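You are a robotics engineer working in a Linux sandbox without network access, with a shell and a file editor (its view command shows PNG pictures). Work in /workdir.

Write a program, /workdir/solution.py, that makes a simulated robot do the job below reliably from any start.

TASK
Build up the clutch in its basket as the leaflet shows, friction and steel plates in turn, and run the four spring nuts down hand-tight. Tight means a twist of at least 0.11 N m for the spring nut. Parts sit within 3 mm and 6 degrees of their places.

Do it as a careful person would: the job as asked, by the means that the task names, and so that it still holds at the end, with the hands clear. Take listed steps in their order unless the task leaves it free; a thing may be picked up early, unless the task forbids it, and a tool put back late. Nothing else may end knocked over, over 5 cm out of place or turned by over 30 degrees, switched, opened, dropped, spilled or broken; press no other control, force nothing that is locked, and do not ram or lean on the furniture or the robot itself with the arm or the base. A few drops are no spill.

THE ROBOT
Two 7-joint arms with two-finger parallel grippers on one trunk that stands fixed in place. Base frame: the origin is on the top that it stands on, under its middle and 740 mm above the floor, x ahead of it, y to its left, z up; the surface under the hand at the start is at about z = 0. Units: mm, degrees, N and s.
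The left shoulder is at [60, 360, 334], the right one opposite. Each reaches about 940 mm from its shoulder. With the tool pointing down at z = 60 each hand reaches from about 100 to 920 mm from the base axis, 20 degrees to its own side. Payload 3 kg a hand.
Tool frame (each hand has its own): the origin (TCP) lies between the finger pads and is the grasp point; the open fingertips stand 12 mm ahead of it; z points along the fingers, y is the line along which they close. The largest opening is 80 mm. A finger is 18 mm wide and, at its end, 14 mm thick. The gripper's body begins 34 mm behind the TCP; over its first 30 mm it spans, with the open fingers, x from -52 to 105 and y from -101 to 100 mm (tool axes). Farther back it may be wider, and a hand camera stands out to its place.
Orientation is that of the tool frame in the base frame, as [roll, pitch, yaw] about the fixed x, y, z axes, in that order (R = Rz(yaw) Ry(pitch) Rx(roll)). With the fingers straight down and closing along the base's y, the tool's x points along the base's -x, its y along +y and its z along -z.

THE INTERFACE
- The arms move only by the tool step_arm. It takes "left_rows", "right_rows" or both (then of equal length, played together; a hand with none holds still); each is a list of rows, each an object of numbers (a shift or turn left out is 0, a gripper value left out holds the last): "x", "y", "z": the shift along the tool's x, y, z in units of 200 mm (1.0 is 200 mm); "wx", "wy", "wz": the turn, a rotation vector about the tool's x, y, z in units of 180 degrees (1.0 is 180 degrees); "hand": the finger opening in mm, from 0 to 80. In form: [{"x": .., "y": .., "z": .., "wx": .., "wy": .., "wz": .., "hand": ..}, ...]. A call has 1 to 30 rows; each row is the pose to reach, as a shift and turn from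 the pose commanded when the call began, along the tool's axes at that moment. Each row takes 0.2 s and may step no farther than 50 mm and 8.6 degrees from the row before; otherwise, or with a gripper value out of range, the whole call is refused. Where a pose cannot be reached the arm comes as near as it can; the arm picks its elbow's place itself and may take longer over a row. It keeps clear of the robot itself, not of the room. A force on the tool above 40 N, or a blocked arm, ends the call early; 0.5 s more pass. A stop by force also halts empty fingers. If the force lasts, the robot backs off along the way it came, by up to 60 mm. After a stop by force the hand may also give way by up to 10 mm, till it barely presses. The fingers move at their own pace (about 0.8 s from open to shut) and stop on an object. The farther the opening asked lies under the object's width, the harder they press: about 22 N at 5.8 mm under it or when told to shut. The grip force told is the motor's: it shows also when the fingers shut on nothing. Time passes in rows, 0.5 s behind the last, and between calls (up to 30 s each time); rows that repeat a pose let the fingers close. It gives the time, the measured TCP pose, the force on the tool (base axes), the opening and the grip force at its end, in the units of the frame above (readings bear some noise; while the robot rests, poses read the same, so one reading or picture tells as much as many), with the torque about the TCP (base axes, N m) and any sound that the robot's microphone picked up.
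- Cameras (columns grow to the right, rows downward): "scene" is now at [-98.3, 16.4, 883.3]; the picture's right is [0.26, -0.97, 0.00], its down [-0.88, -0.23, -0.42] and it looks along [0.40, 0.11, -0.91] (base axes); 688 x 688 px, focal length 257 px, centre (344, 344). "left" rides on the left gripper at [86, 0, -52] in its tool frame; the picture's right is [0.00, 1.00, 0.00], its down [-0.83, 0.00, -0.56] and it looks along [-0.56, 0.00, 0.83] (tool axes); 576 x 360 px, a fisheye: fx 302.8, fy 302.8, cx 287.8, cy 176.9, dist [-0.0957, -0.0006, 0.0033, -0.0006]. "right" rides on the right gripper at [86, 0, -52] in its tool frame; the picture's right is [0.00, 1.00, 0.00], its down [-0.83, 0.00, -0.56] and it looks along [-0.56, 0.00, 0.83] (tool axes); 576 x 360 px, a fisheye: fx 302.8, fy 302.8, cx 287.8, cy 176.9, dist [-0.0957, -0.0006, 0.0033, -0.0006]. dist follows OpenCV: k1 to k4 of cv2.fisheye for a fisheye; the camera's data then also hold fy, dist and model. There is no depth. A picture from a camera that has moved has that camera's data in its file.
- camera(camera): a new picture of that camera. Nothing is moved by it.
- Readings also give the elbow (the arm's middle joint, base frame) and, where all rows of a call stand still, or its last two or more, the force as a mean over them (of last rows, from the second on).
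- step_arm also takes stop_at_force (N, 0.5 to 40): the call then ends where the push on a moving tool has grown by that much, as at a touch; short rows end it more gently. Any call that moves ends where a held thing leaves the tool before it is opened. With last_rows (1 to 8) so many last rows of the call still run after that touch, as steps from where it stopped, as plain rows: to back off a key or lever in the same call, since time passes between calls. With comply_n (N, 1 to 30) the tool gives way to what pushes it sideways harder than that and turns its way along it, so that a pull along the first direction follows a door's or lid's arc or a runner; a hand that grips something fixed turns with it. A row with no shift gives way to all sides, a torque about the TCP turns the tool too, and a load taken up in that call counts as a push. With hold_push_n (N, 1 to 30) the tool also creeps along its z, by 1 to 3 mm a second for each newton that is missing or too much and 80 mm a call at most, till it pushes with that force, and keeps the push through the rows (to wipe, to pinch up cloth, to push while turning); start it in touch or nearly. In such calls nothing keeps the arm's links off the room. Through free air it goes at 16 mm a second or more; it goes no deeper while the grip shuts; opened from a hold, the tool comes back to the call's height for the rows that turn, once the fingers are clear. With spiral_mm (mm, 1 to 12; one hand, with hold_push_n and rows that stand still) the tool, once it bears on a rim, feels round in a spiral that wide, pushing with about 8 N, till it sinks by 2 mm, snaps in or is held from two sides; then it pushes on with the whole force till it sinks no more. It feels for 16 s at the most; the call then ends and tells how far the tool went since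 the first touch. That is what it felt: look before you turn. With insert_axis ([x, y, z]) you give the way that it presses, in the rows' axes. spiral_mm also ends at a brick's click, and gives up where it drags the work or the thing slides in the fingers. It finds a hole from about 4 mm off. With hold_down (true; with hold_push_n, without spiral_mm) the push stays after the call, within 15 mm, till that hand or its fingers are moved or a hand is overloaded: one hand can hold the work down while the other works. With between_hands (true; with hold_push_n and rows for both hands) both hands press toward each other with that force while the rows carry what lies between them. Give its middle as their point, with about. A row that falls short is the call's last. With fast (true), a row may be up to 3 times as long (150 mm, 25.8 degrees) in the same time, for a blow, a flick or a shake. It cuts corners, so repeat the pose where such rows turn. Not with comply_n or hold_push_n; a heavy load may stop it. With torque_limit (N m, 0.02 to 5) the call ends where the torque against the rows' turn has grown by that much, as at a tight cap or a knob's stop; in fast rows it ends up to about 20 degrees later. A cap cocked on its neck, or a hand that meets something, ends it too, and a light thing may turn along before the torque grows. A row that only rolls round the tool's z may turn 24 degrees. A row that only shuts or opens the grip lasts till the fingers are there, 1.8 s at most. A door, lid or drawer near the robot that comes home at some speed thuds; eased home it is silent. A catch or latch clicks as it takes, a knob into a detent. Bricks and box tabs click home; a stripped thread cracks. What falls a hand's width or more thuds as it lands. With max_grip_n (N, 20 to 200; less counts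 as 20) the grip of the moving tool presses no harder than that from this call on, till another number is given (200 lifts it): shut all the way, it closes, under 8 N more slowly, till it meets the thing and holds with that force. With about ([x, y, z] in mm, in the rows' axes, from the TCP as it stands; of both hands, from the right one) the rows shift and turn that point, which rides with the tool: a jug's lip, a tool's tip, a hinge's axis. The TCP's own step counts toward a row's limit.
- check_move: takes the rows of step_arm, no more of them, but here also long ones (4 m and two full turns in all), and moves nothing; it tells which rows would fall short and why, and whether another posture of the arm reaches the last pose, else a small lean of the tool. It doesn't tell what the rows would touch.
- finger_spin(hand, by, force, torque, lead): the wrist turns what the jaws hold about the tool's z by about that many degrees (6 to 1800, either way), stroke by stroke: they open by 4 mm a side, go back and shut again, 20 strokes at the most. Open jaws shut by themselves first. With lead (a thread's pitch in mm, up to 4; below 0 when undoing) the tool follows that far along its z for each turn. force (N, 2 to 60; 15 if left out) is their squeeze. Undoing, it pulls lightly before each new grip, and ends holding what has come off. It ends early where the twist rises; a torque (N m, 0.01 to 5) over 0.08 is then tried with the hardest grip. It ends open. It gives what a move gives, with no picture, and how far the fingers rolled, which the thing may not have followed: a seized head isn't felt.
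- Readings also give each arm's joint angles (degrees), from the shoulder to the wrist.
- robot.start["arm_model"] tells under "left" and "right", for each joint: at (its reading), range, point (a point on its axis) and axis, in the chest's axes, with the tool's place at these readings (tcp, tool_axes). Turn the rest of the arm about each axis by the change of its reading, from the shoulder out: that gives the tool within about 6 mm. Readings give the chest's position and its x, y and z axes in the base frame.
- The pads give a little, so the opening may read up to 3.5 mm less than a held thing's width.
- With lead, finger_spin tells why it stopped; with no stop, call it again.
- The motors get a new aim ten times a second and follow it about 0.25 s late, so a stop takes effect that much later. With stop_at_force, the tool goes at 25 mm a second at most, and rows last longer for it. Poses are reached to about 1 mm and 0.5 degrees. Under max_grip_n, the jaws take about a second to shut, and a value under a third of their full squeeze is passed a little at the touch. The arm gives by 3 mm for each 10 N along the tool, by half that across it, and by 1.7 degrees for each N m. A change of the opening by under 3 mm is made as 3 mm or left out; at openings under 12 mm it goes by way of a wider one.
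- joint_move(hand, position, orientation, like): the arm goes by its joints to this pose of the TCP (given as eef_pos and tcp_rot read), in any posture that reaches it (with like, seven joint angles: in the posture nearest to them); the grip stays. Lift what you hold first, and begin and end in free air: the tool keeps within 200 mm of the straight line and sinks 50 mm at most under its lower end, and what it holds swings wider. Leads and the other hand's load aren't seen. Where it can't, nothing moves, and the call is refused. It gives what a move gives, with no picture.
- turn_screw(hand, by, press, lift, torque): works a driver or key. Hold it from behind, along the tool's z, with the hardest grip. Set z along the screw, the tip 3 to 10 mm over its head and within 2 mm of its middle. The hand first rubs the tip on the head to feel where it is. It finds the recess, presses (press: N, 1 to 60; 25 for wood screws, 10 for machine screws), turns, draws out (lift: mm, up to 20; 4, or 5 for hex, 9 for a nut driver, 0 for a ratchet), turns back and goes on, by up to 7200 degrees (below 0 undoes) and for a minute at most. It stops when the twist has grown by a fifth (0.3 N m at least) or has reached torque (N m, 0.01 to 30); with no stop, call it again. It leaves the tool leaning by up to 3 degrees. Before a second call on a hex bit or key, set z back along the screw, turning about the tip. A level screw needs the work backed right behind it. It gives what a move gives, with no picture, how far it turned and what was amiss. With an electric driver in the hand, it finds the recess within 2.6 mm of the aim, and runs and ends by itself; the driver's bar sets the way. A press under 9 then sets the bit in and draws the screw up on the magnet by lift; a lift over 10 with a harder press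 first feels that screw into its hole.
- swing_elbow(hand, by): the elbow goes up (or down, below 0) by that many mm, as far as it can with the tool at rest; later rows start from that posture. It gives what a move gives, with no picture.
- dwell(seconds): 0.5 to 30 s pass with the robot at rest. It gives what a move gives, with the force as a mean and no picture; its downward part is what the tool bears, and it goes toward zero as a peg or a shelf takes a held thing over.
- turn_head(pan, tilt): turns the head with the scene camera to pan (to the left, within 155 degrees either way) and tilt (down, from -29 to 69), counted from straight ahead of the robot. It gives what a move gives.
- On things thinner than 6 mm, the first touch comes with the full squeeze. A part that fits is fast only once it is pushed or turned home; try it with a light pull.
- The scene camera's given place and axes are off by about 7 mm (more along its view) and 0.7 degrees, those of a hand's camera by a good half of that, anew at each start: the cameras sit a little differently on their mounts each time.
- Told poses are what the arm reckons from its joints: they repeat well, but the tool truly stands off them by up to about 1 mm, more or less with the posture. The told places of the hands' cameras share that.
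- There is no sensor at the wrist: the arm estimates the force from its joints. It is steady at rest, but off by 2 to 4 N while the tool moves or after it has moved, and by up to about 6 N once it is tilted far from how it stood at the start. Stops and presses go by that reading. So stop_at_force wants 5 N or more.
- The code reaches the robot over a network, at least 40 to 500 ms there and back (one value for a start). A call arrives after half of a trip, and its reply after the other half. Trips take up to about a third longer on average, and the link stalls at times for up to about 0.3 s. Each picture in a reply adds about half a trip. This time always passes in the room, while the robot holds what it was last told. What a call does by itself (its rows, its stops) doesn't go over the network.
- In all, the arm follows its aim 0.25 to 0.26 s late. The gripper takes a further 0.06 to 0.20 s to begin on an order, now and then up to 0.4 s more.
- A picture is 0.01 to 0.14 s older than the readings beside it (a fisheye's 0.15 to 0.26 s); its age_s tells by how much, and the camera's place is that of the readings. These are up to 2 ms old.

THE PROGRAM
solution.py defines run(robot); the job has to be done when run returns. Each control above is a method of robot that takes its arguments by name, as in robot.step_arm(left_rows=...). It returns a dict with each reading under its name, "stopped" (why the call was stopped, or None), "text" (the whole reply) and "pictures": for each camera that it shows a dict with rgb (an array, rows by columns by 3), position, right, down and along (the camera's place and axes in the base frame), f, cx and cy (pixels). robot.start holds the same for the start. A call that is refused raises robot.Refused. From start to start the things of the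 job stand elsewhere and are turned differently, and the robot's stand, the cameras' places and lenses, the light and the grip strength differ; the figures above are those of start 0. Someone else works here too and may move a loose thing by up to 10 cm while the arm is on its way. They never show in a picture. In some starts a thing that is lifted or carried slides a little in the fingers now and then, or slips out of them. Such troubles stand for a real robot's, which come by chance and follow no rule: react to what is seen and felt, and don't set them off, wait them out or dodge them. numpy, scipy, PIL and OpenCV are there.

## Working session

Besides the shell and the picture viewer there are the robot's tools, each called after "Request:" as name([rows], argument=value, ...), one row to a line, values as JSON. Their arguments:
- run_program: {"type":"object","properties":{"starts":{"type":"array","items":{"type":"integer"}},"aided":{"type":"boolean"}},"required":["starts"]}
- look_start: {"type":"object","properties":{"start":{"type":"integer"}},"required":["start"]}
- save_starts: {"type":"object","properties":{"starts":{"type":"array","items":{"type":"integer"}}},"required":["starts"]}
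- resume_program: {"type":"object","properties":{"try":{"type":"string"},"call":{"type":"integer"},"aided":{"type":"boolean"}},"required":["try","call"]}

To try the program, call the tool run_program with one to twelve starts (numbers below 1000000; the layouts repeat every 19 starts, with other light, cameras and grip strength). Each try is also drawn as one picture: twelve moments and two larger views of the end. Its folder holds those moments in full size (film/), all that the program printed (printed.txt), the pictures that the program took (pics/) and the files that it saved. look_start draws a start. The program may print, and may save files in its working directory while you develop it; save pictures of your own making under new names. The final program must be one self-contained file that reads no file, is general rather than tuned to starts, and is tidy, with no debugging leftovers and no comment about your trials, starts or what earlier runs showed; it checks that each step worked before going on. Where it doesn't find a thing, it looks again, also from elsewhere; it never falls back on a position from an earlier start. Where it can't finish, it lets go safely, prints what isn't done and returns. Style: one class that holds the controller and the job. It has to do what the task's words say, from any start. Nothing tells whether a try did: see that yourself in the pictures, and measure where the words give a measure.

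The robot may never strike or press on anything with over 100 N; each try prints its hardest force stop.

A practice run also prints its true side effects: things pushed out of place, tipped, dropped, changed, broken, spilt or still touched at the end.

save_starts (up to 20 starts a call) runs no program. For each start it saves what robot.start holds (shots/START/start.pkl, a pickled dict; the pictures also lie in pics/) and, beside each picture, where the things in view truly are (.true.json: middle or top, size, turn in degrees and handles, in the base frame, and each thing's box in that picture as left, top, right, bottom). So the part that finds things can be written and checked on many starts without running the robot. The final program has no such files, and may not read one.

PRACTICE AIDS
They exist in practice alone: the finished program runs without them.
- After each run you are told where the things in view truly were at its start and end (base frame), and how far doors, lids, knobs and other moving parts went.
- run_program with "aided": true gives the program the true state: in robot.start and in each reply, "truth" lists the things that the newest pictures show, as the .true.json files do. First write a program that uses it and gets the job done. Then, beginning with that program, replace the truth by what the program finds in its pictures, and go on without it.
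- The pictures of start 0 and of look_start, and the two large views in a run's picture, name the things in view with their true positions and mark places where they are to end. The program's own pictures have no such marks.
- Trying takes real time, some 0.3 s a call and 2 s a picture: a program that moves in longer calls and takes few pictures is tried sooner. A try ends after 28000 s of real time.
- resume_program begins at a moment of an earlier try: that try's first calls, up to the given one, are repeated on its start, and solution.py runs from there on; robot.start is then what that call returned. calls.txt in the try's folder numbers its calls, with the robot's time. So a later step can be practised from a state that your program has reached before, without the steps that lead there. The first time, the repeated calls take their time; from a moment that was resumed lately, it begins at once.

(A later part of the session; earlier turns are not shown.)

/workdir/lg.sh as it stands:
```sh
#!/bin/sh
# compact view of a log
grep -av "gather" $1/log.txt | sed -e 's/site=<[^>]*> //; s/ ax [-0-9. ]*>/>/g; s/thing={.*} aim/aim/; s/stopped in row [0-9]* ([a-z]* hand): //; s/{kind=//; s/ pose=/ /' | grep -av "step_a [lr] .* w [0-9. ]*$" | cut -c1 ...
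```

```bash
cd /workdir; ls runs/027_start34 | grep -v job_; for s in 33 51 36; do echo S$s; grep -a " spin \|tighten" runs/027_start$s/log.txt | sed 's/the twist at the wrist rose to the torque asked for/TWIST/' | cut -c1-200; done
```

```text
calls.txt
film
film.png
log.txt
looks.pkl
pics
printed.txt
solution.py
S33
   #359 t732 spin [301.0, 148.6, 118.8] [-179.5, 0.4, 134.8] F [0.0, 0.8, -1.7] M [-0.15, -0.38, 0.18] w 25.1 None {'fingers rolled': 720.0, 'strokes': 5}
   #360 t781 spin [300.4, 148.1, 116.2] [-179.4, 0.6, 134.8] F [0.3, -1.5, -3.2] M [0.13, -0.1, 0.07] w 25.1 None {'fingers rolled': 720.0, 'strokes': 5}
   #361 t828 spin [300.5, 148.3, 114.7] [-179.5, 0.9, 134.9] F [-1.0, 1.7, -1.8] M [-0.16, -0.39, 0.1] w 25.1 None {'fingers rolled': 720.0, 'strokes': 5}
   #362 t849 spin [300.6, 148.7, 114.4] [179.6, -0.9, -73.9] F [-1.6, 0.1, -2.7] M [-0.01, -0.22, 0.14] w 25.3 TWIST {'fingers rolled': 17.0, 'strokes': 2}
   #363 t857 spin [300.2, 148.0, 114.4] [-179.1, 0.4, 136.0] F [-0.9, -0.3, -3.0] M [0.01, -0.3, 0.13] w 25.3 None {'fingers rolled': 150.0, 'strokes': 2}
   tighten right -> True
   #400 t978 spin [263.8, 111.4, 118.8] [179.2, -0.6, -45.6] F [-2.0, -0.6, -2.1] M [-0.13, -0.41, 0.1] w 25.1 None {'fingers rolled': 720.0, 'strokes': 6}
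   #401 t1026 spin [263.4, 112.1, 116.6] [179.0, -1.0, -46.1] F [-1.0, -0.9, -2.5] M [0.21, -0.24, 0.2] w 25.3 None {'fingers rolled': 720.0, 'strokes': 6}
   #402 t1074 spin [263.2, 112.8, 113.7] [179.2, -1.2, -46.8] F [1.6, -2.2, -3.5] M [0.31, -0.01, 0.16] w 25.3 None {'fingers rolled': 720.0, 'strokes': 6}
   #403 t1085 spin [263.2, 112.8, 113.5] [179.7, -1.3, -65.8] F [-0.5, -1.4, -2.6] M [0.06, -0.16, 0.16] w 25.3 TWIST {'fingers rolled': 2.0, 'strokes': 2}
   #404 t1095 spin [263.3, 112.3, 113.1] [-179.2, 0.8, 144.2] F [0.6, -1.0, -0.5] M [-0.17, -0.14, 0.09] w 25.3 None {'fingers rolled': 150.0, 'strokes': 2}
   tighten right -> True
   #439 t1200 spin [264.9, 149.1, 117.3] [179.2, -0.6, -45.4] F [-0.7, -1.7, -5.0] M [0.17, -0.09, 0.21] w 25.3 None {'fingers rolled': 720.0, 'strokes': 6}
   #440 t1241 spin [264.6, 148.7, 115.3] [-178.6, 0.4, 134.7] F [-1.6, -0.8, -3.2] M [0.01, -0.3, 0.06] w 25.3 None {'fingers rolled': 720.0, 'strokes': 5}
   #441 t1290 spin [264.5, 149.1, 113.4] [-178.6, 0.2, 133.8] F [0.5, 0.0, -2.0] M [0.04, -0.04, 0.06] w 25.3 None {'fingers rolled': 720.0, 'strokes': 5}
   #442 t1312 spin [264.3, 148.6, 113.0] [179.3, -1.0, -96.7] F [0.5, 0.2, -3.1] M [0.07, -0.08, 0.13] w 25.3 TWIST {'fingers rolled': 44.0, 'strokes': 2}
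   #443 t1321 spin [264.7, 148.9, 113.0] [-178.9, 0.6, 113.7] F [-1.6, 1.2, -3.1] M [-0.04, -0.43, 0.23] w 25.3 None {'fingers rolled': 150.0, 'strokes': 2}
   tighten right -> True
   #479 t1431 spin [300.4, 111.3, 120.0] [-179.9, -0.4, -45.0] F [-0.8, -1.1, -2.4] M [-0.11, -0.38, 0.06] w 24.6 None {'fingers rolled': 720.0, 'strokes': 6}
   #480 t1478 spin [300.6, 111.5, 118.4] [-179.3, -0.6, -45.4] F [0.3, 0.0, -1.7] M [0.05, 0.04, 0.11] w 24.6 None {'fingers rolled': 720.0, 'strokes': 6}
   #481 t1526 spin [300.2, 111.1, 116.3] [-179.4, -0.9, -45.5] F [-1.0, 0.2, -3.1] M [0.05, -0.38, 0.22] w 24.9 None {'fingers rolled': 720.0, 'strokes': 6}
   #482 t1556 spin [299.9, 111.4, 116.0] [-179.0, -0.3, -67.4] F [-0.3, -0.9, -2.1] M [0.23, -0.16, 0.14] w 25.1 TWIST {'fingers rolled': 251.0, 'strokes': 4}
   #483 t1602 spin [299.9, 110.9, 116.5] [-179.4, 0.7, -119.0] F [-0.1, -1.3, -3.5] M [-0.11, -0.07, 0.03] w 25.1 TWIST {'fingers rolled': 194.0, 'strokes': 6}
   #484 t1662 spin [300.4, 110.8, 116.3] [179.2, -0.3, 112.0] F [-0.8, -0.1, -1.5] M [-0.25, -0.23, -0.03] w 24.9 None {'fingers rolled': 551.0, 'strokes': 8}
   #485 t1685 spin [300.2, 111.1, 116.5] [-180.0, 0.8, -122.3] F [0.1, -2.5, -2.2] M [0.12, -0.18, 0.11] w 25.1 TWIST {'fingers rolled': 44.0, 'strokes': 2}
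   #486 t1705 spin [299.9, 110.8, 116.2] [179.9, 0.7, -152.3] F [-0.6, 0.1, -3.0] M [-0.14, -0.07, 0.3] w 24.9 None {'fingers rolled': 150.0, 'strokes': 3}
   tighten right -> True
S51
   #336 t732 spin [300.3, 147.4, 117.5] [179.5, 0.3, -95.7] F [0.2, -1.4, 0.7] M [0.11, 0.01, 0.17] w 25.1 None {'fingers rolled': 710.0, 'strokes': 8}
   #337 t795 spin [300.7, 148.1, 116.6] [179.9, 0.4, -106.7] F [0.2, -2.0, -0.8] M [-0.01, 0.04, 0.2] w 25.1 None {'fingers rolled': 670.0, 'strokes': 8}
   #338 t858 spin [299.9, 147.0, 115.6] [-179.8, 0.5, -106.8] F [1.8, 0.2, -1.4] M [-0.2, 0.14, 0.14] w 25.4 None {'fingers rolled': 660.0, 'strokes': 8}
   #339 t934 spin [300.6, 147.3, 115.0] [-179.7, -0.2, -53.3] F [0.3, -1.0, -0.5] M [0.09, -0.01, 0.19] w 25.4 TWIST {'fingers rolled': 257.0, 'strokes': 8}
   #340 t973 spin [300.7, 147.5, 115.0] [-180.0, -0.3, -56.1] F [0.4, 1.4, -0.9] M [-0.17, 0.01, 0.11] w 25.1 TWIST {'fingers rolled': 204.0, 'strokes': 6}
   #341 t987 spin [300.0, 148.7, 115.1] [179.9, 0.1, -55.4] F [1.3, 0.1, 0.1] M [-0.05, 0.23, 0.22] w 25.4 TWIST {'fingers rolled': 49.0, 'strokes': 2}
   #342 t997 spin [300.2, 147.6, 115.1] [-179.9, -0.1, 154.8] F [-0.3, -1.7, -0.4] M [0.13, -0.03, 0.16] w 25.1 None {'fingers rolled': 150.0, 'strokes': 2}
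   tighten right -> True
   #374 t1104 spin [263.4, 111.2, 116.9] [179.5, -0.2, -45.3] F [1.5, -2.4, -1.3] M [0.21, 0.2, 0.22] w 25.4 None {'fingers rolled': 720.0, 'strokes': 6}
   #375 t1152 spin [263.3, 111.2, 114.5] [179.3, -0.7, -45.9] F [1.1, -0.5, -2.1] M [0.03, 0.11, 0.12] w 25.1 None {'fingers rolled': 720.0, 'strokes': 6}
   #376 t1199 spin [263.1, 111.8, 112.4] [179.3, -1.2, -46.4] F [2.2, 0.0, -0.5] M [0.02, 0.23, 0.13] w 25.1 None {'fingers rolled': 720.0, 'strokes': 6}
   #377 t1214 spin [263.1, 111.5, 112.5] [179.3, -0.9, -47.5] F [0.2, -0.1, -0.1] M [-0.04, -0.07, 0.17] w 25.4 TWIST {'fingers rolled': 43.0, 'strokes': 2}
   #378 t1224 spin [261.8, 112.1, 112.1] [-179.0, 0.5, 162.3] F [1.0, -0.2, 0.5] M [-0.02, -0.01, 0.12] w 25.4 None {'fingers rolled': 150.0, 'strokes': 2}
   tighten right -> True
   #416 t1341 spin [263.5, 149.1, 118.0] [-179.0, 0.2, 134.9] F [2.1, -1.6, -0.6] M [0.06, 0.14, 0.13] w 25.1 None {'fingers rolled': 720.0, 'strokes': 5}
   #417 t1390 spin [263.8, 148.8, 115.3] [-179.3, 0.0, 134.6] F [1.6, -0.6, -0.7] M [-0.02, 0.08, 0.16] w 25.1 None {'fingers rolled': 720.0, 'strokes': 5}
   #418 t1438 spin [264.3, 148.7, 112.7] [-179.2, 0.0, 134.2] F [1.4, 0.5, -2.1] M [-0.05, 0.1, 0.21] w 25.1 None {'fingers rolled': 720.0, 'strokes': 5}
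   #419 t1502 spin [264.2, 148.5, 112.3] [-179.4, -0.9, -169.6] F [-0.1, 0.2, -1.2] M [-0.1, -0.02, 0.22] w 25.4 None {'fingers rolled': 421.0, 'strokes': 7}
   #420 t1564 spin [263.6, 149.7, 112.4] [-179.4, 0.4, 95.2] F [0.6, -1.1, 0.2] M [0.1, 0.16, 0.16] w 25.1 None {'fingers rolled': 479.0, 'strokes': 8}
   #421 t1585 spin [263.7, 149.2, 111.7] [179.6, -0.5, -73.4] F [0.8, -1.6, -2.8] M [0.04, -0.05, 0.19] w 25.4 TWIST {'fingers rolled': 39.0, 'strokes': 2}
   #422 t1594 spin [264.5, 148.6, 111.9] [-179.5, 0.4, 136.9] F [0.9, -1.1, -2.5] M [0.05, 0.16, 0.21] w 25.1 None {'fingers rolled': 150.0, 'strokes': 2}
   tighten right -> True
   #460 t1705 spin [299.8, 111.3, 118.7] [-180.0, -0.4, -44.8] F [1.5, -0.3, -1.6] M [-0.05, 0.1, 0.25] w 24.8 None {'fingers rolled': 720.0, 'strokes': 6}
   #461 t1752 spin [299.2, 111.1, 117.7] [180.0, -0.6, -45.4] F [2.7, 0.3, -1.0] M [-0.06, 0.19, 0.24] w 24.8 None {'fingers rolled': 720.0, 'strokes': 6}
   #462 t1800 spin [299.8, 111.2, 116.3] [-179.6, -1.3, -45.4] F [0.9, -0.3, -1.1] M [-0.07, 0.14, 0.29] w 24.8 None {'fingers rolled': 720.0, 'strokes': 6}
   #463 t1884 spin [299.3, 111.4, 116.3] [178.9, -0.2, 56.1] F [1.8, -0.7, -1.2] M [0.02, 0.11, 0.27] w 24.8 TWIST {'fingers rolled': 613.0, 'strokes': 11}
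   #464 t1952 spin [299.1, 110.9, 116.2] [179.1, -0.3, 60.4] F [0.2, -0.8, -0.1] M [0.01, 0.05, 0.11] w 24.8 TWIST {'fingers rolled': 511.0, 'strokes': 9}
   #465 t1985 spin [299.4, 111.4, 116.5] [-179.1, 0.2, -125.8] F [1.3, -1.6, 0.9] M [0.08, 0.17, 0.21] w 24.8 TWIST {'fingers rolled': 363.0, 'strokes': 4}
   #466 t2035 spin [298.9, 110.9, 116.7] [-179.2, -0.3, -86.8] F [1.6, -2.9, -0.8] M [0.15, 0.14, 0.21] w 25.1 TWIST {'fingers rolled': 323.0, 'strokes': 7}
   #467 t2096 spin [298.9, 110.5, 116.3] [179.3, 1.4, 113.2] F [1.0, -0.8, 0.0] M [-0.09, 0.08, 0.24] w 24.8 None {'fingers rolled': 522.0, 'strokes': 8}
   tighten right -> False
   #477 t2181 spin [299.3, 109.5, 113.9] [-179.6, 1.0, -81.0] F [0.4, -2.9, -0.4] M [0.16, 0.03, 0.29] w 25.1 None {'fingers rolled': 569.0, 'strokes': 8}
   #478 t2214 spin [299.0, 110.0, 113.6] [-179.8, 1.0, -86.8] F [1.3, -0.5, -0.8] M [-0.09, 0.07, 0.21] w 25.4 TWIST {'fingers rolled': 182.0, 'strokes': 5}
   #479 t2256 spin [298.9, 109.8, 113.3] [-179.6, -1.0, 48.3] F [0.2, 0.2, 0.2] M [-0.19, 0.02, 0.2] w 25.4 TWIST {'fingers rolled': 266.0, 'strokes': 5}
   #480 t2274 spin [299.2, 110.2, 113.0] [-179.3, 0.1, -43.8] F [0.2, -1.2, -1.3] M [-0.14, 0.01, 0.22] w 25.4 TWIST {'fingers rolled': 143.0, 'strokes': 3}
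   #481 t2302 spin [299.6, 110.5, 112.6] [179.7, 0.5, -178.4] F [1.0, 0.5, -1.6] M [-0.15, 0.03, 0.22] w 25.1 TWIST {'fingers rolled': 100.0, 'strokes': 4}
   #482 t2327 spin [299.0, 110.3, 111.8] [-179.6, 0.5, -110.0] F [0.6, -2.0, -1.3] M [0.0, 0.02, 0.24] w 25.1 TWIST {'fingers rolled': 85.0, 'strokes': 3}
   #483 t2345 spin [298.6, 109.8, 112.1] [-179.9, 0.6, -139.6] F [1.3, 0.0, 1.8] M [-0.06, 0.12, 0.23] w 25.1 None {'fingers rolled': 150.0, 'strokes': 3}
   tighten right -> True
S36
   #382 t749 spin [300.4, 147.8, 117.0] [-179.7, 0.4, 134.0] F [1.1, -1.0, 0.4] M [0.31, 0.27, -0.2] w 25.2 None {'fingers rolled': 720.0, 'strokes': 5}
   #383 t797 spin [300.8, 147.7, 114.9] [-179.4, 0.1, 133.6] F [0.6, 0.0, -0.1] M [0.15, 0.13, -0.27] w 25.2 None {'fingers rolled': 720.0, 'strokes': 5}
   #384 t845 spin [301.0, 147.6, 113.3] [-179.5, -0.4, 133.5] F [0.2, -0.6, 0.5] M [0.08, 0.08, 0.02] w 25.2 None {'fingers rolled': 720.0, 'strokes': 5}
   #385 t863 spin [300.5, 148.0, 113.2] [179.4, 0.1, -56.2] F [1.2, 0.3, 0.5] M [0.04, 0.2, -0.15] w 25.2 TWIST {'fingers rolled': 2.0, 'strokes': 2}
   #386 t873 spin [301.0, 147.3, 113.2] [-179.6, -0.4, 153.7] F [0.3, -0.2, 0.9] M [0.25, 0.3, -0.01] w 25.2 None {'fingers rolled': 150.0, 'strokes': 2}
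   tighten right -> True
   #416 t967 spin [263.7, 111.5, 117.3] [179.8, -1.1, -45.6] F [0.9, -0.5, 0.7] M [0.31, 0.28, -0.02] w 25.2 None {'fingers rolled': 720.0, 'strokes': 6}
   #417 t1015 spin [263.5, 111.3, 115.4] [179.7, -1.3, -46.2] F [1.1, 1.6, 1.1] M [-0.13, 0.27, -0.02] w 25.2 None {'fingers rolled': 720.0, 'strokes': 6}
   #418 t1063 spin [263.6, 111.6, 112.6] [179.9, -1.0, -46.3] F [1.2, -0.3, 0.8] M [0.18, 0.31, 0.15] w 25.2 None {'fingers rolled': 720.0, 'strokes': 6}
   #419 t1074 spin [263.7, 111.7, 112.4] [179.9, -1.1, -51.6] F [0.5, 0.6, 1.7] M [0.15, 0.16, 0.03] w 25.2 TWIST {'fingers rolled': 2.0, 'strokes': 2}
   #420 t1083 spin [264.0, 111.8, 112.2] [-179.6, 1.0, 158.4] F [0.3, -0.1, 1.2] M [0.12, 0.11, 0.02] w 25.2 None {'fingers rolled': 150.0, 'strokes': 2}
   tighten right -> True
   #465 t1188 spin [263.9, 148.0, 117.3] [-179.3, -1.2, -46.1] F [0.7, 0.7, 0.9] M [-0.13, 0.24, 0.09] w 25.2 None {'fingers rolled': 720.0, 'strokes': 6}
   #466 t1236 spin [263.6, 148.8, 114.9] [-178.4, -1.8, -47.0] F [0.6, -0.6, 0.5] M [-0.08, 0.1, 0.03] w 25.2 None {'fingers rolled': 720.0, 'strokes': 6}
   #467 t1276 spin [263.8, 148.3, 113.3] [178.9, 1.2, 132.4] F [0.5, -0.2, 0.7] M [0.02, 0.24, -0.08] w 25.2 None {'fingers rolled': 720.0, 'strokes': 5}
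   #468 t1295 spin [263.8, 148.2, 113.0] [-178.9, -1.2, -54.6] F [1.6, 0.4, 0.9] M [-0.04, 0.25, 0.07] w 25.2 TWIST {'fingers rolled': 2.0, 'strokes': 2}
   #469 t1305 spin [264.2, 148.3, 113.1] [179.8, 1.6, 155.2] F [0.1, 0.0, 1.8] M [0.15, 0.15, -0.02] w 25.2 None {'fingers rolled': 150.0, 'strokes': 2}
   tighten right -> True
   #505 t1423 spin [300.3, 111.0, 117.5] [179.7, -1.3, -45.9] F [0.4, 1.1, 0.2] M [-0.16, 0.16, 0.04] w 25.2 None {'fingers rolled': 720.0, 'strokes': 6}
   #506 t1471 spin [300.3, 111.0, 115.6] [-180.0, -1.6, -46.3] F [-0.2, 0.2, 2.0] M [-0.03, -0.11, -0.04] w 25.2 None {'fingers rolled': 720.0, 'strokes': 6}
   #507 t1519 spin [300.1, 110.9, 113.5] [-180.0, -1.6, -47.2] F [-0.4, 0.3, 1.0] M [0.02, -0.04, 0.13] w 25.2 None {'fingers rolled': 720.0, 'strokes': 6}
   #508 t1531 spin [300.0, 111.2, 113.2] [-179.3, -1.2, -77.7] F [0.3, -1.1, 1.7] M [0.17, 0.09, 0.08] w 25.2 TWIST {'fingers rolled': 23.0, 'strokes': 2}
   #509 t1540 spin [299.8, 110.8, 112.5] [-179.8, 1.5, 132.2] F [-0.8, -0.1, 0.9] M [0.04, 0.06, -0.01] w 25.2 None {'fingers rolled': 150.0, 'strokes': 2}
   tighten right -> True
```

```bash
cd /workdir; sh lg.sh runs/027_start51 200 | sed 's/the twist at the wrist rose to the torque asked for/TWIST/' | awk '/== step 17/{f=1} f' | head -48; for d in runs/027_* runs/025_*; do echo $d; grep -a " spin \|tighten\|sits" $d/log.txt | awk '/spin/{z=$6; sub(/\]/,"",z); r=$0; sub(/.*rolled.: /,"",r); sub(/\.0,.*/,"",r); s=$NF; sub(/}/,"",s); printf "%s%s/%s(%s) ", r, ($0~/twist/?"T":""), s, z} /tighten/{print $NF}'; done
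```

```text
== step 17 nut call 427 t 1605 cpu 45
   park right [ 59.  17.   9. 128.  -4.  36. -64.]
   #429 t1614 joint_ r [449.8, -449.4, 349.7] F [3.1, -1.2, 0.1] M [0.06, 0.22, 0.29] w 29.1 0.1   
   #430 check {'left hand would fall short': 'row 7, 8, 9, 10 (row 7: the arm would meet the other arm; short by 51.0 mm and 5.0 degrees; another posture of the arm reaches the last pose)'}
   #431 check {'left hand would fall short': 'row 7, 8, 9, 10 (row 7: the arm would meet the other arm; short by 51.0 mm and 5.0 degrees; another posture of the arm reaches the last pose)'}
   #432 check {'left hand would fall short': 'row 7, 8, 9, 10 (row 7: the arm would meet the other arm; short by 51.0 mm and 4.0 degrees; another posture of the arm reaches the last pose)'}
   #433 check {'left hand would fall short': 'row 7, 8, 9, 10 (row 7: the arm would meet the other arm; short by 51.0 mm and 3.0 degrees; another posture of the arm reaches the last pose)'}
   #434 check {'left hand would fall short': 'row 7, 8, 9, 10 (row 7: the arm would meet the other arm; short by 51.0 mm and 2.0 degrees; another posture of the arm reaches the last pose)'}
   plan  -> {pose=<61.9 -186.8 22.2 yaw 45.3 tilt 47.0> pitch=47 width=16.00 cost=24.02 hand=right aim=stand goal=<379.1 -107.5 31.3 yaw 60.0 tilt 47.0>}
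   seen view437 nut <60.12 -188.40 7.45 yaw 2.1 lean 0.1> share=0.58 range=173.88}
      truth nut [60.0, -188.0, 8.0] 122.0 0
   lower right -> 0.80
   measure_hold  -> <-9.67 -0.46 12.80 yaw 31.1 lean 133.2>
   pick  -> True
   #444 t1635 step_a r [379.3, -106.2, 31.9] F [0.3, 1.2, 2.4] M [-0.02, 0.11, 0.1] w 14.9 22.9  FORCE 
   lower right -> 1.13
   seen view447 nut <378.70 -109.03 16.38 yaw -0.5 lean 0.2> share=0.69 range=173.05}
      truth nut [378.0, -109.0, 17.0] 137.0 0
== step 17 nut call 447 t 1639 cpu 46
   plan  -> {pose=<378.7 -109.0 28.4 yaw 74.5 tilt 0.0> pitch=0 width=16.00 cost=10.03 hand=right aim=fit goal=<301.0 111.8 114.1 yaw 135.1 tilt 0.2>}
   seen view450 nut <378.55 -109.03 16.11 yaw -0.6 lean 0.2> share=0.68 range=152.42}
      truth nut [378.0, -109.0, 17.0] 137.0 0
   lower right -> 0.42
   measure_hold  -> <0.2 -0.9 12.5 yaw 75.2 tilt 0.6>
   pick  -> True
   has_slid  -> False
   sight view458 moved [ 0.4 -0.4 -0.6 -0.1  0.2  0. ] <302.39 112.33 114.92 yaw 59.8 lean 1.0> [0.34 0.47 0.15 0.45] site 283.0 129.7 -0.1 -0.0 hub 0.0 0.1 -1.3 lifter -0.5 0.5 -1.8
      truth nut [302.0, 111.0, 116.0] -163.0 0
   #459 t1656 step_a r [299.1, 111.2, 120.1] F [-0.8, 0.3, 1.4] M [0.11, 0.1, 0.33] w 14.9 22.8  FORCE 
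   lower right -> 0.43
   insert right -> True
   #460 t1705 spin [299.8, 111.3, 118.7] [-180.0, -0.4, -44.8] F [1.5, -0.3, -1.6] M [-0.05, 0.1, 0.25] w 24.8 None {'fingers rolled': 720.0, 'strokes': 6}
   #461 t1752 spin [299.2, 111.1, 117.7] [180.0, -0.6, -45.4] F [2.7, 0.3, -1.0] M [-0.06, 0.19, 0.24] w 24.8 None {'fingers rolled': 720.0, 'strokes': 6}
   #462 t1800 spin [299.8, 111.2, 116.3] [-179.6, -1.3, -45.4] F [0.9, -0.3, -1.1] M [-0.07, 0.14, 0.29] w 24.8 None {'fingers rolled': 720.0, 'strokes': 6}
   #463 t1884 spin [299.3, 111.4, 116.3] [178.9, -0.2, 56.1] F [1.8, -0.7, -1.2] M [0.02, 0.11, 0.27] w 24.8 TWIST {'fingers rolled': 613.0, 'strokes': 11
   #464 t1952 spin [299.1, 110.9, 116.2] [179.1, -0.3, 60.4] F [0.2, -0.8, -0.1] M [0.01, 0.05, 0.11] w 24.8 TWIST {'fingers rolled': 511.0, 'strokes': 9}
   #465 t1985 spin [299.4, 111.4, 116.5] [-179.1, 0.2, -125.8] F [1.3, -1.6, 0.9] M [0.08, 0.17, 0.21] w 24.8 TWIST {'fingers rolled': 363.0, 'strokes': 4
   #466 t2035 spin [298.9, 110.9, 116.7] [-179.2, -0.3, -86.8] F [1.6, -2.9, -0.8] M [0.15, 0.14, 0.21] w 25.1 TWIST {'fingers rolled': 323.0, 'strokes': 
   #467 t2096 spin [298.9, 110.5, 116.3] [179.3, 1.4, 113.2] F [1.0, -0.8, 0.0] M [-0.09, 0.08, 0.24] w 24.8 None {'fingers rolled': 522.0, 'strokes': 8}
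   tighten right -> False
   perched  -> nut <299.85 111.38 101.04 yaw -1.5 lean 1.6> share=0.49 high=-1.06}
   lower right -> -0.19
   measure_hold  -> <1.4 -0.6 12.2 yaw 136.9 tilt 0.2>
   take_again right -> True
   #477 t2181 spin [299.3, 109.5, 113.9] [-179.6, 1.0, -81.0] F [0.4, -2.9, -0.4] M [0.16, 0.03, 0.29] w 25.1 None {'fingers rolled': 569.0, 'strokes': 8}
   #478 t2214 spin [299.0, 110.0, 113.6] [-179.8, 1.0, -86.8] F [1.3, -0.5, -0.8] M [-0.09, 0.07, 0.21] w 25.4 TWIST {'fingers rolled': 182.0, 'strokes': 
   #479 t2256 spin [298.9, 109.8, 113.3] [-179.6, -1.0, 48.3] F [0.2, 0.2, 0.2] M [-0.19, 0.02, 0.2] w 25.4 TWIST {'fingers rolled': 266.0, 'strokes': 5}
   #480 t2274 spin [299.2, 110.2, 113.0] [-179.3, 0.1, -43.8] F [0.2, -1.2, -1.3] M [-0.14, 0.01, 0.22] w 25.4 TWIST {'fingers rolled': 143.0, 'strokes': 
runs/027_start22
720/5(117.5) 720/5(116.0) 720/5(114.3) 443T/5(114.1) 53T/2(114.3) 150/2(113.9) True
720/6(117.9) 720/6(115.8) 720/6(114.4) 204T/5(113.5) 52T/2(113.2) 150/2(113.0) True
720/5(116.9) 720/5(114.6) 720/5(112.5) 232T/6(112.8) 53T/2(112.4) 150/3(112.4) True
720/5(117.7) 720/5(115.6) 720/5(113.8) 214T/5(113.8) 214T/6(113.9) 53T/2(114.1) 150/2(114.0) True
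runs/027_start33
720/5(118.8) 720/5(116.2) 720/5(114.7) 17T/2(114.4) 150/2(114.4) True
720/6(118.8) 720/6(116.6) 720/6(113.7) 2T/2(113.5) 150/2(113.1) True
720/6(117.3) 720/5(115.3) 720/5(113.4) 44T/2(113.0) 150/2(113.0) True
720/6(120.0) 720/6(118.4) 720/6(116.3) 251T/4(116.0) 194T/6(116.5) 551/8(116.3) 44T/2(116.5) 150/3(116.2) True
runs/027_start34
720/5(117.7) 720/5(115.6) 720/5(114.3) 385T/7(113.8) 206T/7(114.3) 405T/7(114.8) 198T/5(114.6) 208T/4(113.8) False
564T/7(117.6) 534T/10(120.0) 100T/3(119.7) 210T/4(119.7) 206T/4(119.5) 445T/7(119.4) 627T/7(119.4) 281T/5(119.2) False
215T/4(117.0) 294T/7(117.7) 425/9(118.5) 720/5(118.5) 410/8(120.0) 141T/3(119.4) 434T/8(119.8) 599/7(119.6) False
443/9(116.8) 412T/8(117.0) 494T/8(118.2) 435T/6(118.0) 423T/8(118.8) 484T/5(118.7) 369T/6(119.7) 247T/4(120.2) False
runs/027_start35
runs/027_start36
720/5(117.0) 720/5(114.9) 720/5(113.3) 2T/2(113.2) 150/2(113.2) True
720/6(117.3) 720/6(115.4) 720/6(112.6) 2T/2(112.4) 150/2(112.2) True
720/6(117.3) 720/6(114.9) 720/5(113.3) 2T/2(113.0) 150/2(113.1) True
720/6(117.5) 720/6(115.6) 720/6(113.5) 23T/2(113.2) 150/2(112.5) True
runs/027_start37
runs/027_start44
720/5(116.8) 720/5(114.9) 720/5(113.6) 44T/2(113.7) 150/2(113.8) True
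720/6(117.4) 720/6(115.6) 720/6(113.8) 165T/4(113.4) 45T/2(113.2) 150/2(112.8) True
720/5(117.0) 720/5(115.5) 720/5(113.8) 2T/2(113.7) 150/2(113.6) True
720/6(117.3) 720/6(115.7) 720/6(113.5) 30T/2(113.4) 150/2(113.4) True
runs/027_start46
720/5(117.8) 720/5(116.3) 720/5(114.1) 204T/4(114.3) 53T/2(114.2) 150/2(114.5) True
720/6(116.6) 720/6(113.9) 688T/7(111.5) 2T/2(111.5) 88T/2(111.3) True
720/5(117.4) 720/5(116.0) 720/5(113.5) 12T/2(113.3) 150/2(113.2) True
720/6(118.0) 720/6(116.1) 720/6(113.7) 192T/4(113.6) 99T/3(113.3) 150/2(113.0) True
runs/027_start48
720/5(120.6) 720/5(119.1) 720/5(117.4) 264T/6(117.3) 344T/7(117.0) 143T/3(116.3) 49T/2(116.4) 150/2(116.5) True
720/6(118.3) 720/6(116.1) 720/6(114.0) 38T/2(113.8) 150/2(114.4) True
720/5(118.1) 720/5(116.3) 720/5(113.5) 2T/2(113.3) 150/2(113.2) True
720/6(117.4) 720/6(115.8) 720/6(114.1) 2T/2(113.9) 150/2(113.7) True
runs/027_start49
720/5(118.7) 720/5(116.6) 720/5(114.6) 2T/2(114.1) 12T/2(114.0) True
720/6(118.2) 720/6(116.3) 720/6(114.2) 18T/2(113.7) 54T/2(113.5) True
720/5(117.7) 720/5(115.5) 720/5(112.6) 53T/2(112.3) 2T/2(112.1) True
720/6(117.4) 720/6(115.5) 720/6(113.2) 2T/2(113.1) 12T/2(113.0) True
runs/027_start50
720/5(117.7) 720/5(115.5) 720/5(113.1) 39T/2(113.2) 12T/2(113.0) True
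720/6(118.1) 720/6(116.7) 720/6(115.2) 44T/2(114.9) 11T/2(114.7) True
720/6(118.0) 720/5(115.5) 720/5(113.1) 38T/2(113.2) 11T/2(113.2) True
720/6(119.2) 720/6(118.5) 720/6(117.7) 11T/2(117.5) 54T/2(117.2) True
runs/027_start51
710/8(117.5) 670/8(116.6) 660/8(115.6) 257T/8(115.0) 204T/6(115.0) 49T/2(115.1) 150/2(115.1) True
720/6(116.9) 720/6(114.5) 720/6(112.4) 43T/2(112.5) 150/2(112.1) True
720/5(118.0) 720/5(115.3) 720/5(112.7) 421/7(112.3) 479/8(112.4) 39T/2(111.7) 150/2(111.9) True
720/6(118.7) 720/6(117.7) 720/6(116.3) 613T/11(116.3) 511T/9(116.2) 363T/4(116.5) 323T/7(116.7) 522/8(116.3) False
569/8(113.9) 182T/5(113.6) 266T/5(113.3) 143T/3(113.0) 100T/4(112.6) 85T/3(111.8) 150/3(112.1) True
runs/025_start20
720/5(117.1) 720/5(115.0) 720/5(112.9) 70T/3(112.6) 150/3(112.7) True
720/6(118.3) 720/6(116.5) 720/6(114.5) 598T/8(113.4) 59T/2(112.9) 150/3(112.9) True
720/6(117.3) 720/5(115.1) 720/5(112.6) 34T/2(112.6) 150/2(112.4) True
720/6(116.9) 720/6(115.6) 720/6(113.9) 188T/6(113.1) 186T/4(112.0) 84T/3(112.1) 150/3(112.4) True
runs/025_start21
720/5(117.8) 720/5(115.2) 720/5(113.0) 60T/2(112.6) 150/3(112.5) True
720/6(118.7) 720/6(116.6) 720/6(115.2) 60T/2(114.8) 150/3(115.0) True
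720/5(118.1) 720/5(116.2) 720/5(113.7) 53T/2(113.8) 150/2(113.5) True
720/6(118.4) 720/6(117.6) 720/6(117.2) 181T/4(116.8) 212T/5(117.1) 154T/5(116.9) 650/8(117.2) 280T/5(117.4) False
45T/2(118.3) 150/2(118.8) True
runs/025_start23
720/5(116.8) 720/5(114.6) 720/5(112.3) 60T/2(111.9) 150/2(111.9) True
720/6(117.3) 720/6(114.5) 652T/7(112.5) 3T/2(112.2) 150/2(112.2) True
720/5(117.4) 720/5(114.3) 720/5(112.1) 27T/2(111.9) 150/2(111.9) True
720/6(116.6) 720/6(113.5) 720/9(112.5) 39T/2(112.3) 150/2(112.4) True
runs/025_start24
720/5(118.3) 720/5(116.2) 720/5(114.5) 43T/2(114.7) 150/2(114.5) True
720/6(118.5) 720/6(116.4) 720/6(114.4) 234T/6(113.8) 37T/2(113.6) 150/2(114.1) True
720/5(117.1) 720/5(114.0) 720/5(111.4) 22T/2(111.7) 72T/2(111.9) True
720/6(117.9) 720/6(116.4) 720/6(114.6) 56T/2(114.2) 150/2(114.0) True
runs/025_start25
720/5(118.8) 720/5(118.0) 720/5(117.4) 43T/2(117.5) 150/2(117.0) True
720/6(117.9) 720/6(116.1) 720/6(113.6) 234T/6(112.5) 80T/2(112.5) 150/2(112.8) True
runs/025_start26
400/7(118.3) 720/8(115.6) 720/5(113.2) 277T/4(112.2) 18T/2(112.2) 150/3(112.4) True
720/6(118.2) 720/6(116.7) 720/6(114.2) 2T/2(114.1) 150/3(114.1) True
720/6(116.9) 720/6(115.1) 720/6(113.0) 60T/2(112.9) 150/2(112.6) True
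720/6(116.7) 720/6(114.2) 720/9(111.8) 2T/2(112.0) 150/3(112.7) True
runs/025_start27
runs/025_start28
720/5(118.0) 720/5(116.7) 720/5(115.8) 71T/3(115.8) 150/3(116.4) True
720/6(117.3) 720/6(114.1) 720/6(112.1) 18T/2(111.9) 150/3(112.0) True
720/6(117.7) 720/5(115.6) 720/5(114.5) 197T/6(113.5) 175T/4(113.3) 227T/4(113.0) 37T/2(112.9) 150/3(112.8) True
720/6(118.6) 720/6(116.8) 720/6(115.4) 309T/6(116.2) 720/7(116.0) 720/7(116.0) 153T/3(116.0) 154T/3(116.1) False
174T/4(114.1) 106T/3(113.7) 55T/3(113.9) 150/3(114.5) True
runs/025_start29
runs/025_start30
720/5(118.8) 720/5(116.8) 720/5(114.9) 264T/5(114.4) 55T/2(114.4) 2T/2(114.2) True
720/6(117.2) 720/6(114.4) 720/7(111.6) 48T/2(111.7) 11T/2(111.6) True
720/6(117.7) 720/6(115.3) 720/6(112.9) 164T/4(111.9) 255T/5(111.5) 2T/2(111.6) 150/2(111.6) True
720/6(118.0) 720/6(116.8) 720/6(114.8) 59T/2(114.4) 2T/2(114.4) True
runs/025_start31
runs/025_start32
```

```bash
cd /workdir; sh lg.sh runs/027_start35 260 | awk '/== step 13/{f=1} f' | head -70; grep -a "lifter" runs/027_start35/log.txt | head -5 | cut -c1-250
```

```text
== step 13 lifter call 315 t 610 cpu 35
   plan  -> {pose=<260.8 -5.1 21.9 yaw 45.1 tilt 0.0> pitch=0 width=70.00 cost=12.82 hand=right aim=fit goal=<283.2 129.4 103.0 yaw 135.1 tilt 0.1>}
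   seen view318 lifter <260.88 -4.59 13.53 yaw 90.2 lean 0.3> share=0.46 range=135.84}
      truth lifter [260.0, -5.0, 14.0] -90.0 0
   lower right -> 0.18
   measure_hold  -> <0.5 0.0 8.2 yaw -45.2 tilt 0.9>
   pick  -> True
   #324 t623 step_a r [272.0, 48.1, 108.6] F [-0.3, 0.4, 0.8] M [-0.15, -0.12, 0.04] w 4.7 0.0  the held thing left the tool; the commanded pose is now the measured one 
   new view327 lifter <276.63 25.71 13.23 yaw 21.8 lean 0.4> share=0.49 range=196.31}
   insert right -> False
   sight view329 moved [ 1.2 -0.1  1.3  1.1 -0.1 -0.7] <284.34 129.32 96.07 yaw -0.6 lean 1.1> [0.07 0.56 0.36] site 283.0 130.3 0.1 0.2 hub 0.2 -0.3 -0.0
      truth lifter [276.0, 25.0, 14.0] -68.0 0
   sits  -> False
   perched  -> None
   sight view331 moved [ 0.6  1.4 -1.2  1.3 -1.3 -1.1] <283.79 131.40 93.57 yaw -0.9 lean 1.8> [0.1  0.51 0.25] site 283.0 130.1 -0.1 0.2 hub 0.2 -0.2 -0.2
      truth lifter [276.0, 25.0, 14.0] -68.0 0
   sits  -> False
   perched  -> None
   sight view333 moved [-0.   0.5 -3.1 -4.3 -1.8 -1.7] <283.12 130.41 91.74 yaw -1.8 lean 4.6> [0.11 0.5  0.36] site 282.9 130.1 0.1 0.3 hub 0.3 -0.3 -0.0
      truth lifter [276.0, 25.0, 14.0] -68.0 0
   sits  -> False
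   perched  -> None
== step 13 lifter call 333 t 638 cpu 37
   plan  -> None
   plan  -> {pose=<340.0 -38.5 24.8 yaw 90.5 tilt 18.0> pitch=18 width=26.00 cost=7.24 hand=right aim=stand goal=<378.5 -28.4 25.7 yaw 90.0 tilt 18.0>}
   plan_clearing  -> {pose=<340.0 -38.5 24.8 yaw 90.5 tilt 18.0> pitch=18 width=26.00 cost=7.24 hand=right aim=stand goal=<378.5 -28.4 25.7 yaw 90.0 tilt 18.0>}
   seen view336 bearing <339.78 -39.50 13.08 yaw 0.3 lean 0.1> share=0.54 range=145.80}
      truth bearing [339.0, -40.0, 14.0] 92.0 0
   lower right -> -0.35
   measure_hold  -> <-3.73 -0.87 12.12 yaw 89.6 lean 162.0>
   pick  -> True
   lower right -> 0.11
   seen view346 bearing <379.10 -29.02 13.02 yaw -0.2 lean 0.1> share=0.51 range=146.69}
      truth bearing [378.0, -29.0, 14.0] 91.0 0
== step 13 lifter call 346 t 656 cpu 38
   plan  -> None
   plan  -> {pose=<379.1 -29.0 23.1 yaw 89.8 tilt 0.0> pitch=0 width=26.00 cost=5.27 hand=right aim=stand goal=<433.5 -29.3 23.5 yaw 90.0 tilt 0.0>}
   plan_clearing  -> {pose=<379.1 -29.0 23.1 yaw 89.8 tilt 0.0> pitch=0 width=26.00 cost=5.27 hand=right aim=stand goal=<433.5 -29.3 23.5 yaw 90.0 tilt 0.0>}
   seen view349 bearing <378.94 -28.85 13.38 yaw -0.3 lean 0.2> share=0.45 range=138.23}
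      truth bearing [378.0, -29.0, 14.0] 91.0 0
   lower right -> 0.17
   measure_hold  -> <-0.6 -0.8 10.2 yaw 90.1 tilt 0.2>
   pick  -> True
   lower right -> 0.50
   seen view359 bearing <434.35 -28.88 13.38 yaw 0.0 lean 0.2> share=0.44 range=138.30}
      truth bearing [434.0, -30.0, 14.0] 91.0 0
== step 13 lifter call 359 t 673 cpu 38
   plan  -> None
   plan  -> {pose=<284.2 -97.3 30.3 yaw 74.3 tilt 18.0> pitch=18 width=16.00 cost=7.29 hand=right aim=stand goal=<379.1 -68.5 30.7 yaw 60.0 tilt 18.0>}
   plan_clearing  -> {pose=<284.2 -97.3 30.3 yaw 74.3 tilt 18.0> pitch=18 width=16.00 cost=7.29 hand=right aim=stand goal=<379.1 -68.5 30.7 yaw 60.0 tilt 18.0>}
   seen view362 nut <283.91 -97.78 16.19 yaw -0.6 lean 0.3> share=0.54 range=148.12}
      truth nut [283.0, -98.0, 17.0] 163.0 0
   lower right -> -0.34
   measure_hold  -> <-4.27 -0.41 14.74 yaw 73.8 lean 161.0>
   pick  -> True
   lower right -> 0.71
   seen view372 nut <379.02 -69.82 16.19 yaw 0.2 lean 0.5> share=0.52 range=147.69}
      truth nut [378.0, -70.0, 17.0] 149.0 0
== step 13 lifter call 372 t 691 cpu 40
   plan  -> None
   plan_clearing  -> None
   park right [ 12.  20.  31. 136. -22.  46.   0.]
   #374 t697 joint_ r [449.7, -450.1, 350.1] F [-1.7, -0.9, 0.5] M [0.16, -0.1, 0.06] w 36.7 0.0   
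END [('thrust washer', [282.0, 130.0, 45.0], -90.0, 0), ('clutch hub', [282.0, 130.0, 76.0], 0.0, 0), ('friction plate', [282.0, 130.0, 56.0], -90.0, 0), ('steel plate', [282.0, 130.0, 54.0], -90.0, 0), ('friction plate', [282.0, 130.0, 52.0], -90.0, 0), ('ste
   new view4 {kind=lifter pose=<259.86 -4.52 13.62 yaw 0.3 lean 0.2 ax -0.00 -0.00> share=0.46 range=343.97}
== step 13 lifter call 315 t 610 cpu 35
   plan  -> {pose=<260.8 -5.1 21.9 yaw 45.1 tilt 0.0> pitch=0 width=70.00 cost=12.82 hand=right thing={kind=lifter pose=<260.81 -5.09 13.78 yaw 0.1 lean 0.1 ax 0.00 -0.00> share=0.54 range=155.58} aim=fit goal=<283.2 129.4 103.0 yaw 135.1 tilt 0.1>}
   seen view318 {kind=lifter pose=<260.88 -4.59 13.53 yaw 90.2 lean 0.3 ax -0.00 -0.01> share=0.46 range=135.84}
      truth lifter [260.0, -5.0, 14.0] -90.0 0
```

```bash
cd /workdir; sh lg.sh runs/027_start37 220 | head -90; cat vw.py
```

```text
   park left [  5.  -0.   1. 130.   0.  50.   6.]
   #2 t5 joint_ l [400.6, 598.5, 400.1] F [0.0, 2.7, 0.0] M [-0.3, 0.07, 0.21] w 80.0 0.0   
   find_basket  -> <233.14 130.11 33.34 yaw -0.1 lean 0.3>
   solve_mount right -> True
   park right [   8.   27.   61.  132.  -37.   41. -134.]
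   #22 t48 joint_ r [449.5, -450.0, 350.3] F [-0.6, -1.1, 0.2] M [0.16, -0.05, 0.21] w 80.0 0.0   
   solve_mount left -> True
   new view4 steel plate <411.05 -189.93 17.12 yaw 44.5 lean 0.1> share=0.80 range=266.59}
   new view4 washer <291.69 5.54 17.44 yaw 0.1 lean 0.1> share=0.60 range=348.16}
   new view4 lifter <211.77 -3.83 13.61 yaw 89.7 lean 0.2> share=0.51 range=362.37}
   new view4 spring <238.50 -110.34 20.96 yaw -0.1 lean 0.1> share=0.61 range=290.49}
   new view4 spring <247.30 -316.60 8.86 yaw 92.6 lean 90.1> share=0.48 range=283.91}
   new view4 nut <53.58 -121.79 7.45 yaw -0.0 lean 0.0> share=0.64 range=395.84}
   new view4 spring <133.63 -108.04 8.99 yaw -2.7 lean 90.0> share=0.45 range=348.22}
   new view4 bearing <310.39 -48.00 13.29 yaw -0.0 lean 0.2> share=0.40 range=315.37}
   new view4 nut <207.84 -283.04 16.43 yaw -0.0 lean 0.1> share=0.72 range=283.60}
   new view4 nut <96.53 -186.44 7.48 yaw 0.1 lean 0.0> share=0.61 range=352.78}
   new view6 spring <55.41 -233.23 12.02 yaw 0.2 lean 0.1> share=0.57 range=314.88}
   new view6 pin <285.04 -225.22 18.04 yaw -0.1 lean 0.1> share=0.47 range=318.56}
   new view6 nut <124.78 -236.78 7.43 yaw 0.6 lean 0.1> share=0.65 range=306.40}
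   new view8 steel plate <410.10 -29.78 16.84 yaw -0.5 lean 0.0> share=0.76 range=314.46}
   new view24 pressure plate <217.92 504.40 16.89 yaw 4.2 lean 0.1> share=0.63 range=284.41}
   new view24 friction plate <409.05 129.36 17.62 yaw -0.2 lean 0.4> share=0.57 range=435.01}
   new view24 friction plate <409.93 289.55 17.82 yaw 45.0 lean 0.2> share=0.49 range=319.54}
   new view24 friction plate <410.90 449.56 17.46 yaw 44.7 lean 0.1> share=0.43 range=258.09}
   park left [ -1.  -8.  61. 144.   7.  70.  -6.]
   #52 t125 joint_ l [400.4, 598.9, 400.2] F [2.1, 2.8, 1.3] M [-0.2, 0.18, 0.15] w 80.0 0.1   
   #55 t133 step_a r [181.8, 153.2, 190.9] F [0.4, -1.1, -0.4] M [0.07, 0.02, 0.18] w 80.0 0.0   {'right hand out of reach, approached as far as the arm can': 'row 5 (row 5: the arm would meet the other arm; short by 5.0
   #64 t149 step_a r [95.3, -10.1, 148.3] F [0.7, 0.5, -0.2] M [0.09, 0.04, 0.2] w 80.0 0.2   {'right hand out of reach, approached as far as the arm can': "row 9 (row 9: the arm would meet the robot's body; short by 12.
== step 1 washer call 76 t 166 cpu 22
   plan  -> {pose=<290.1 5.3 26.3 yaw 90.0 tilt 0.0> pitch=0 width=38.00 cost=19.68 hand=right aim=fit goal=<233.0 130.4 53.7 yaw 89.8 tilt 0.1>}
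   seen view79 washer <290.82 4.09 17.53 yaw 0.2 lean 0.4> share=0.55 range=141.37}
      truth washer [290.0, 5.0, 18.0] -90.0 0
   lower right -> -0.49
   measure_hold  -> <-1.9 -0.7 9.2 yaw 90.1 tilt 1.1>
   pick  -> True
   has_slid  -> False
   sight view87 moved [-0.   0.5  0.2 -1.1  0.2  0.1] <233.61 133.30 66.88 yaw -0.1 lean 1.3> [0.39 0.51] site 232.9 130.2 0.3 -0.4
      truth washer [233.0, 132.0, 68.0] -90.0 1
   lower right -> 0.30
   insert right -> True
   sight view92 moved [-0.2  0.  -0.9  2.  -0.3 -0. ] <232.68 130.23 43.80 yaw -0.4 lean 2.0> [0.69 0.54] site 232.8 130.4 0.3 -0.3
      truth washer [232.0, 130.0, 45.0] -90.0 0
   sits  -> True
== step 2 hub call 92 t 190 cpu 22
   #95 t195 step_a r [182.7, 153.0, 189.4] F [-0.2, -0.8, 0.1] M [0.11, -0.03, 0.17] w 79.8 0.1   {'right hand out of reach, approached as far as the arm can': 'row 5 (row 5: the arm would meet the other arm; short by 5.
   park right [ 44.  26.  36. 107. -14.  79.  10.]
   #98 t203 joint_ r [449.4, -450.2, 350.0] F [-0.6, -0.8, -0.4] M [0.12, -0.1, -0.06] w 79.8 0.0   
   park left [-21.  11.  16. 124.  -3.  60.   2.]
   #112 t229 joint_ l [400.6, 598.5, 399.4] F [0.5, 1.9, 1.1] M [-0.23, -0.02, 0.0] w 80.0 0.1   
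   park right [ 22.  25.  26. 106. -12.  63.   8.]
   #117 t242 joint_ r [449.6, -450.1, 349.8] F [0.1, 0.0, -0.5] M [0.04, 0.05, 0.07] w 79.8 0.1   
   park left [  9.  -7.  51. 144.   5.  70.  -4.]
   #121 t255 joint_ l [401.3, 598.2, 399.6] F [0.8, 1.3, 1.1] M [-0.14, 0.13, 0.02] w 80.0 0.0   
   #126 t266 step_a r [94.3, -10.5, 149.3] F [0.0, -0.5, -0.1] M [0.17, 0.02, 0.15] w 79.8 0.0   {'right hand out of reach, approached as far as the arm can': "row 9 (row 9: the arm would meet the robot's body; short by 
   park right [-10.  -6.   5. 146.   1.  70.  -1.]
   #140 t285 joint_ r [449.1, -449.9, 350.1] F [-0.8, 0.3, -0.5] M [0.0, 0.08, -0.18] w 79.8 0.1   
END [('thrust washer', [232.0, 130.0, 45.0], -90.0, 0), ('clutch hub', [203.0, 310.0, 39.0], -114.0, 0), ('friction plate', [410.0, 450.0, 18.0], -90.0, 0), ('steel plate', [410.0, -30.0, 17.0], -90.0, 0), ('friction pla
from refit import looks
from dw import *
def getview(l):
    v=load(l['file'],l['width'],l['mount']); v.eye=l['eye']; v.name='%d%s'%(l['n'],l['hand'][0]); return v
def crop(v,p,size=320,rad=32,items=()):
    c=project(v,carry(v.eye,p)); d=np.linalg.norm(carry(v.eye,p)); s=size/(2*rad*v.f/d)
    M=np.array([[-s,0,size/2+s*c[0]],[0,-s,size/2+s*c[1]]])
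    im=cv2.warpAffine(v.rgb[:,:,::-1].astype(np.float32),M,(size,size),flags=cv2.INTER_CUBIC)
    im=np.clip(im/max(np.percentile(im,99),1)*255,0,255); im=np.ascontiguousarray((255*(im/255)**0.75).astype(np.uint8))
    for k,(part,T) in enumerate(items):
        for q in dots(v,part,T)@M[:,:2].T+M[:,2]: cv2.circle(im,tuple(np.rint(q*16).astype(int)),12,[(0,255,0),(255,255,0),(255,0,255)][k%3],-1,cv2.LINE_AA,4)
    cv2.putText(im,v.name+' d%d'%d,(4,14),0,0.45,(0,255,255),1); return im
def near(run,p,maxd=300,ns=None):
    out=[]
    for l in looks(run):
        q=carry(l['eye'],p)
        if (ns is None or l['n'] in ns) and np.linalg.norm(q)<maxd and q[2]>0.62*np.linalg.norm(q): out.append(getview(l))
    return out
```

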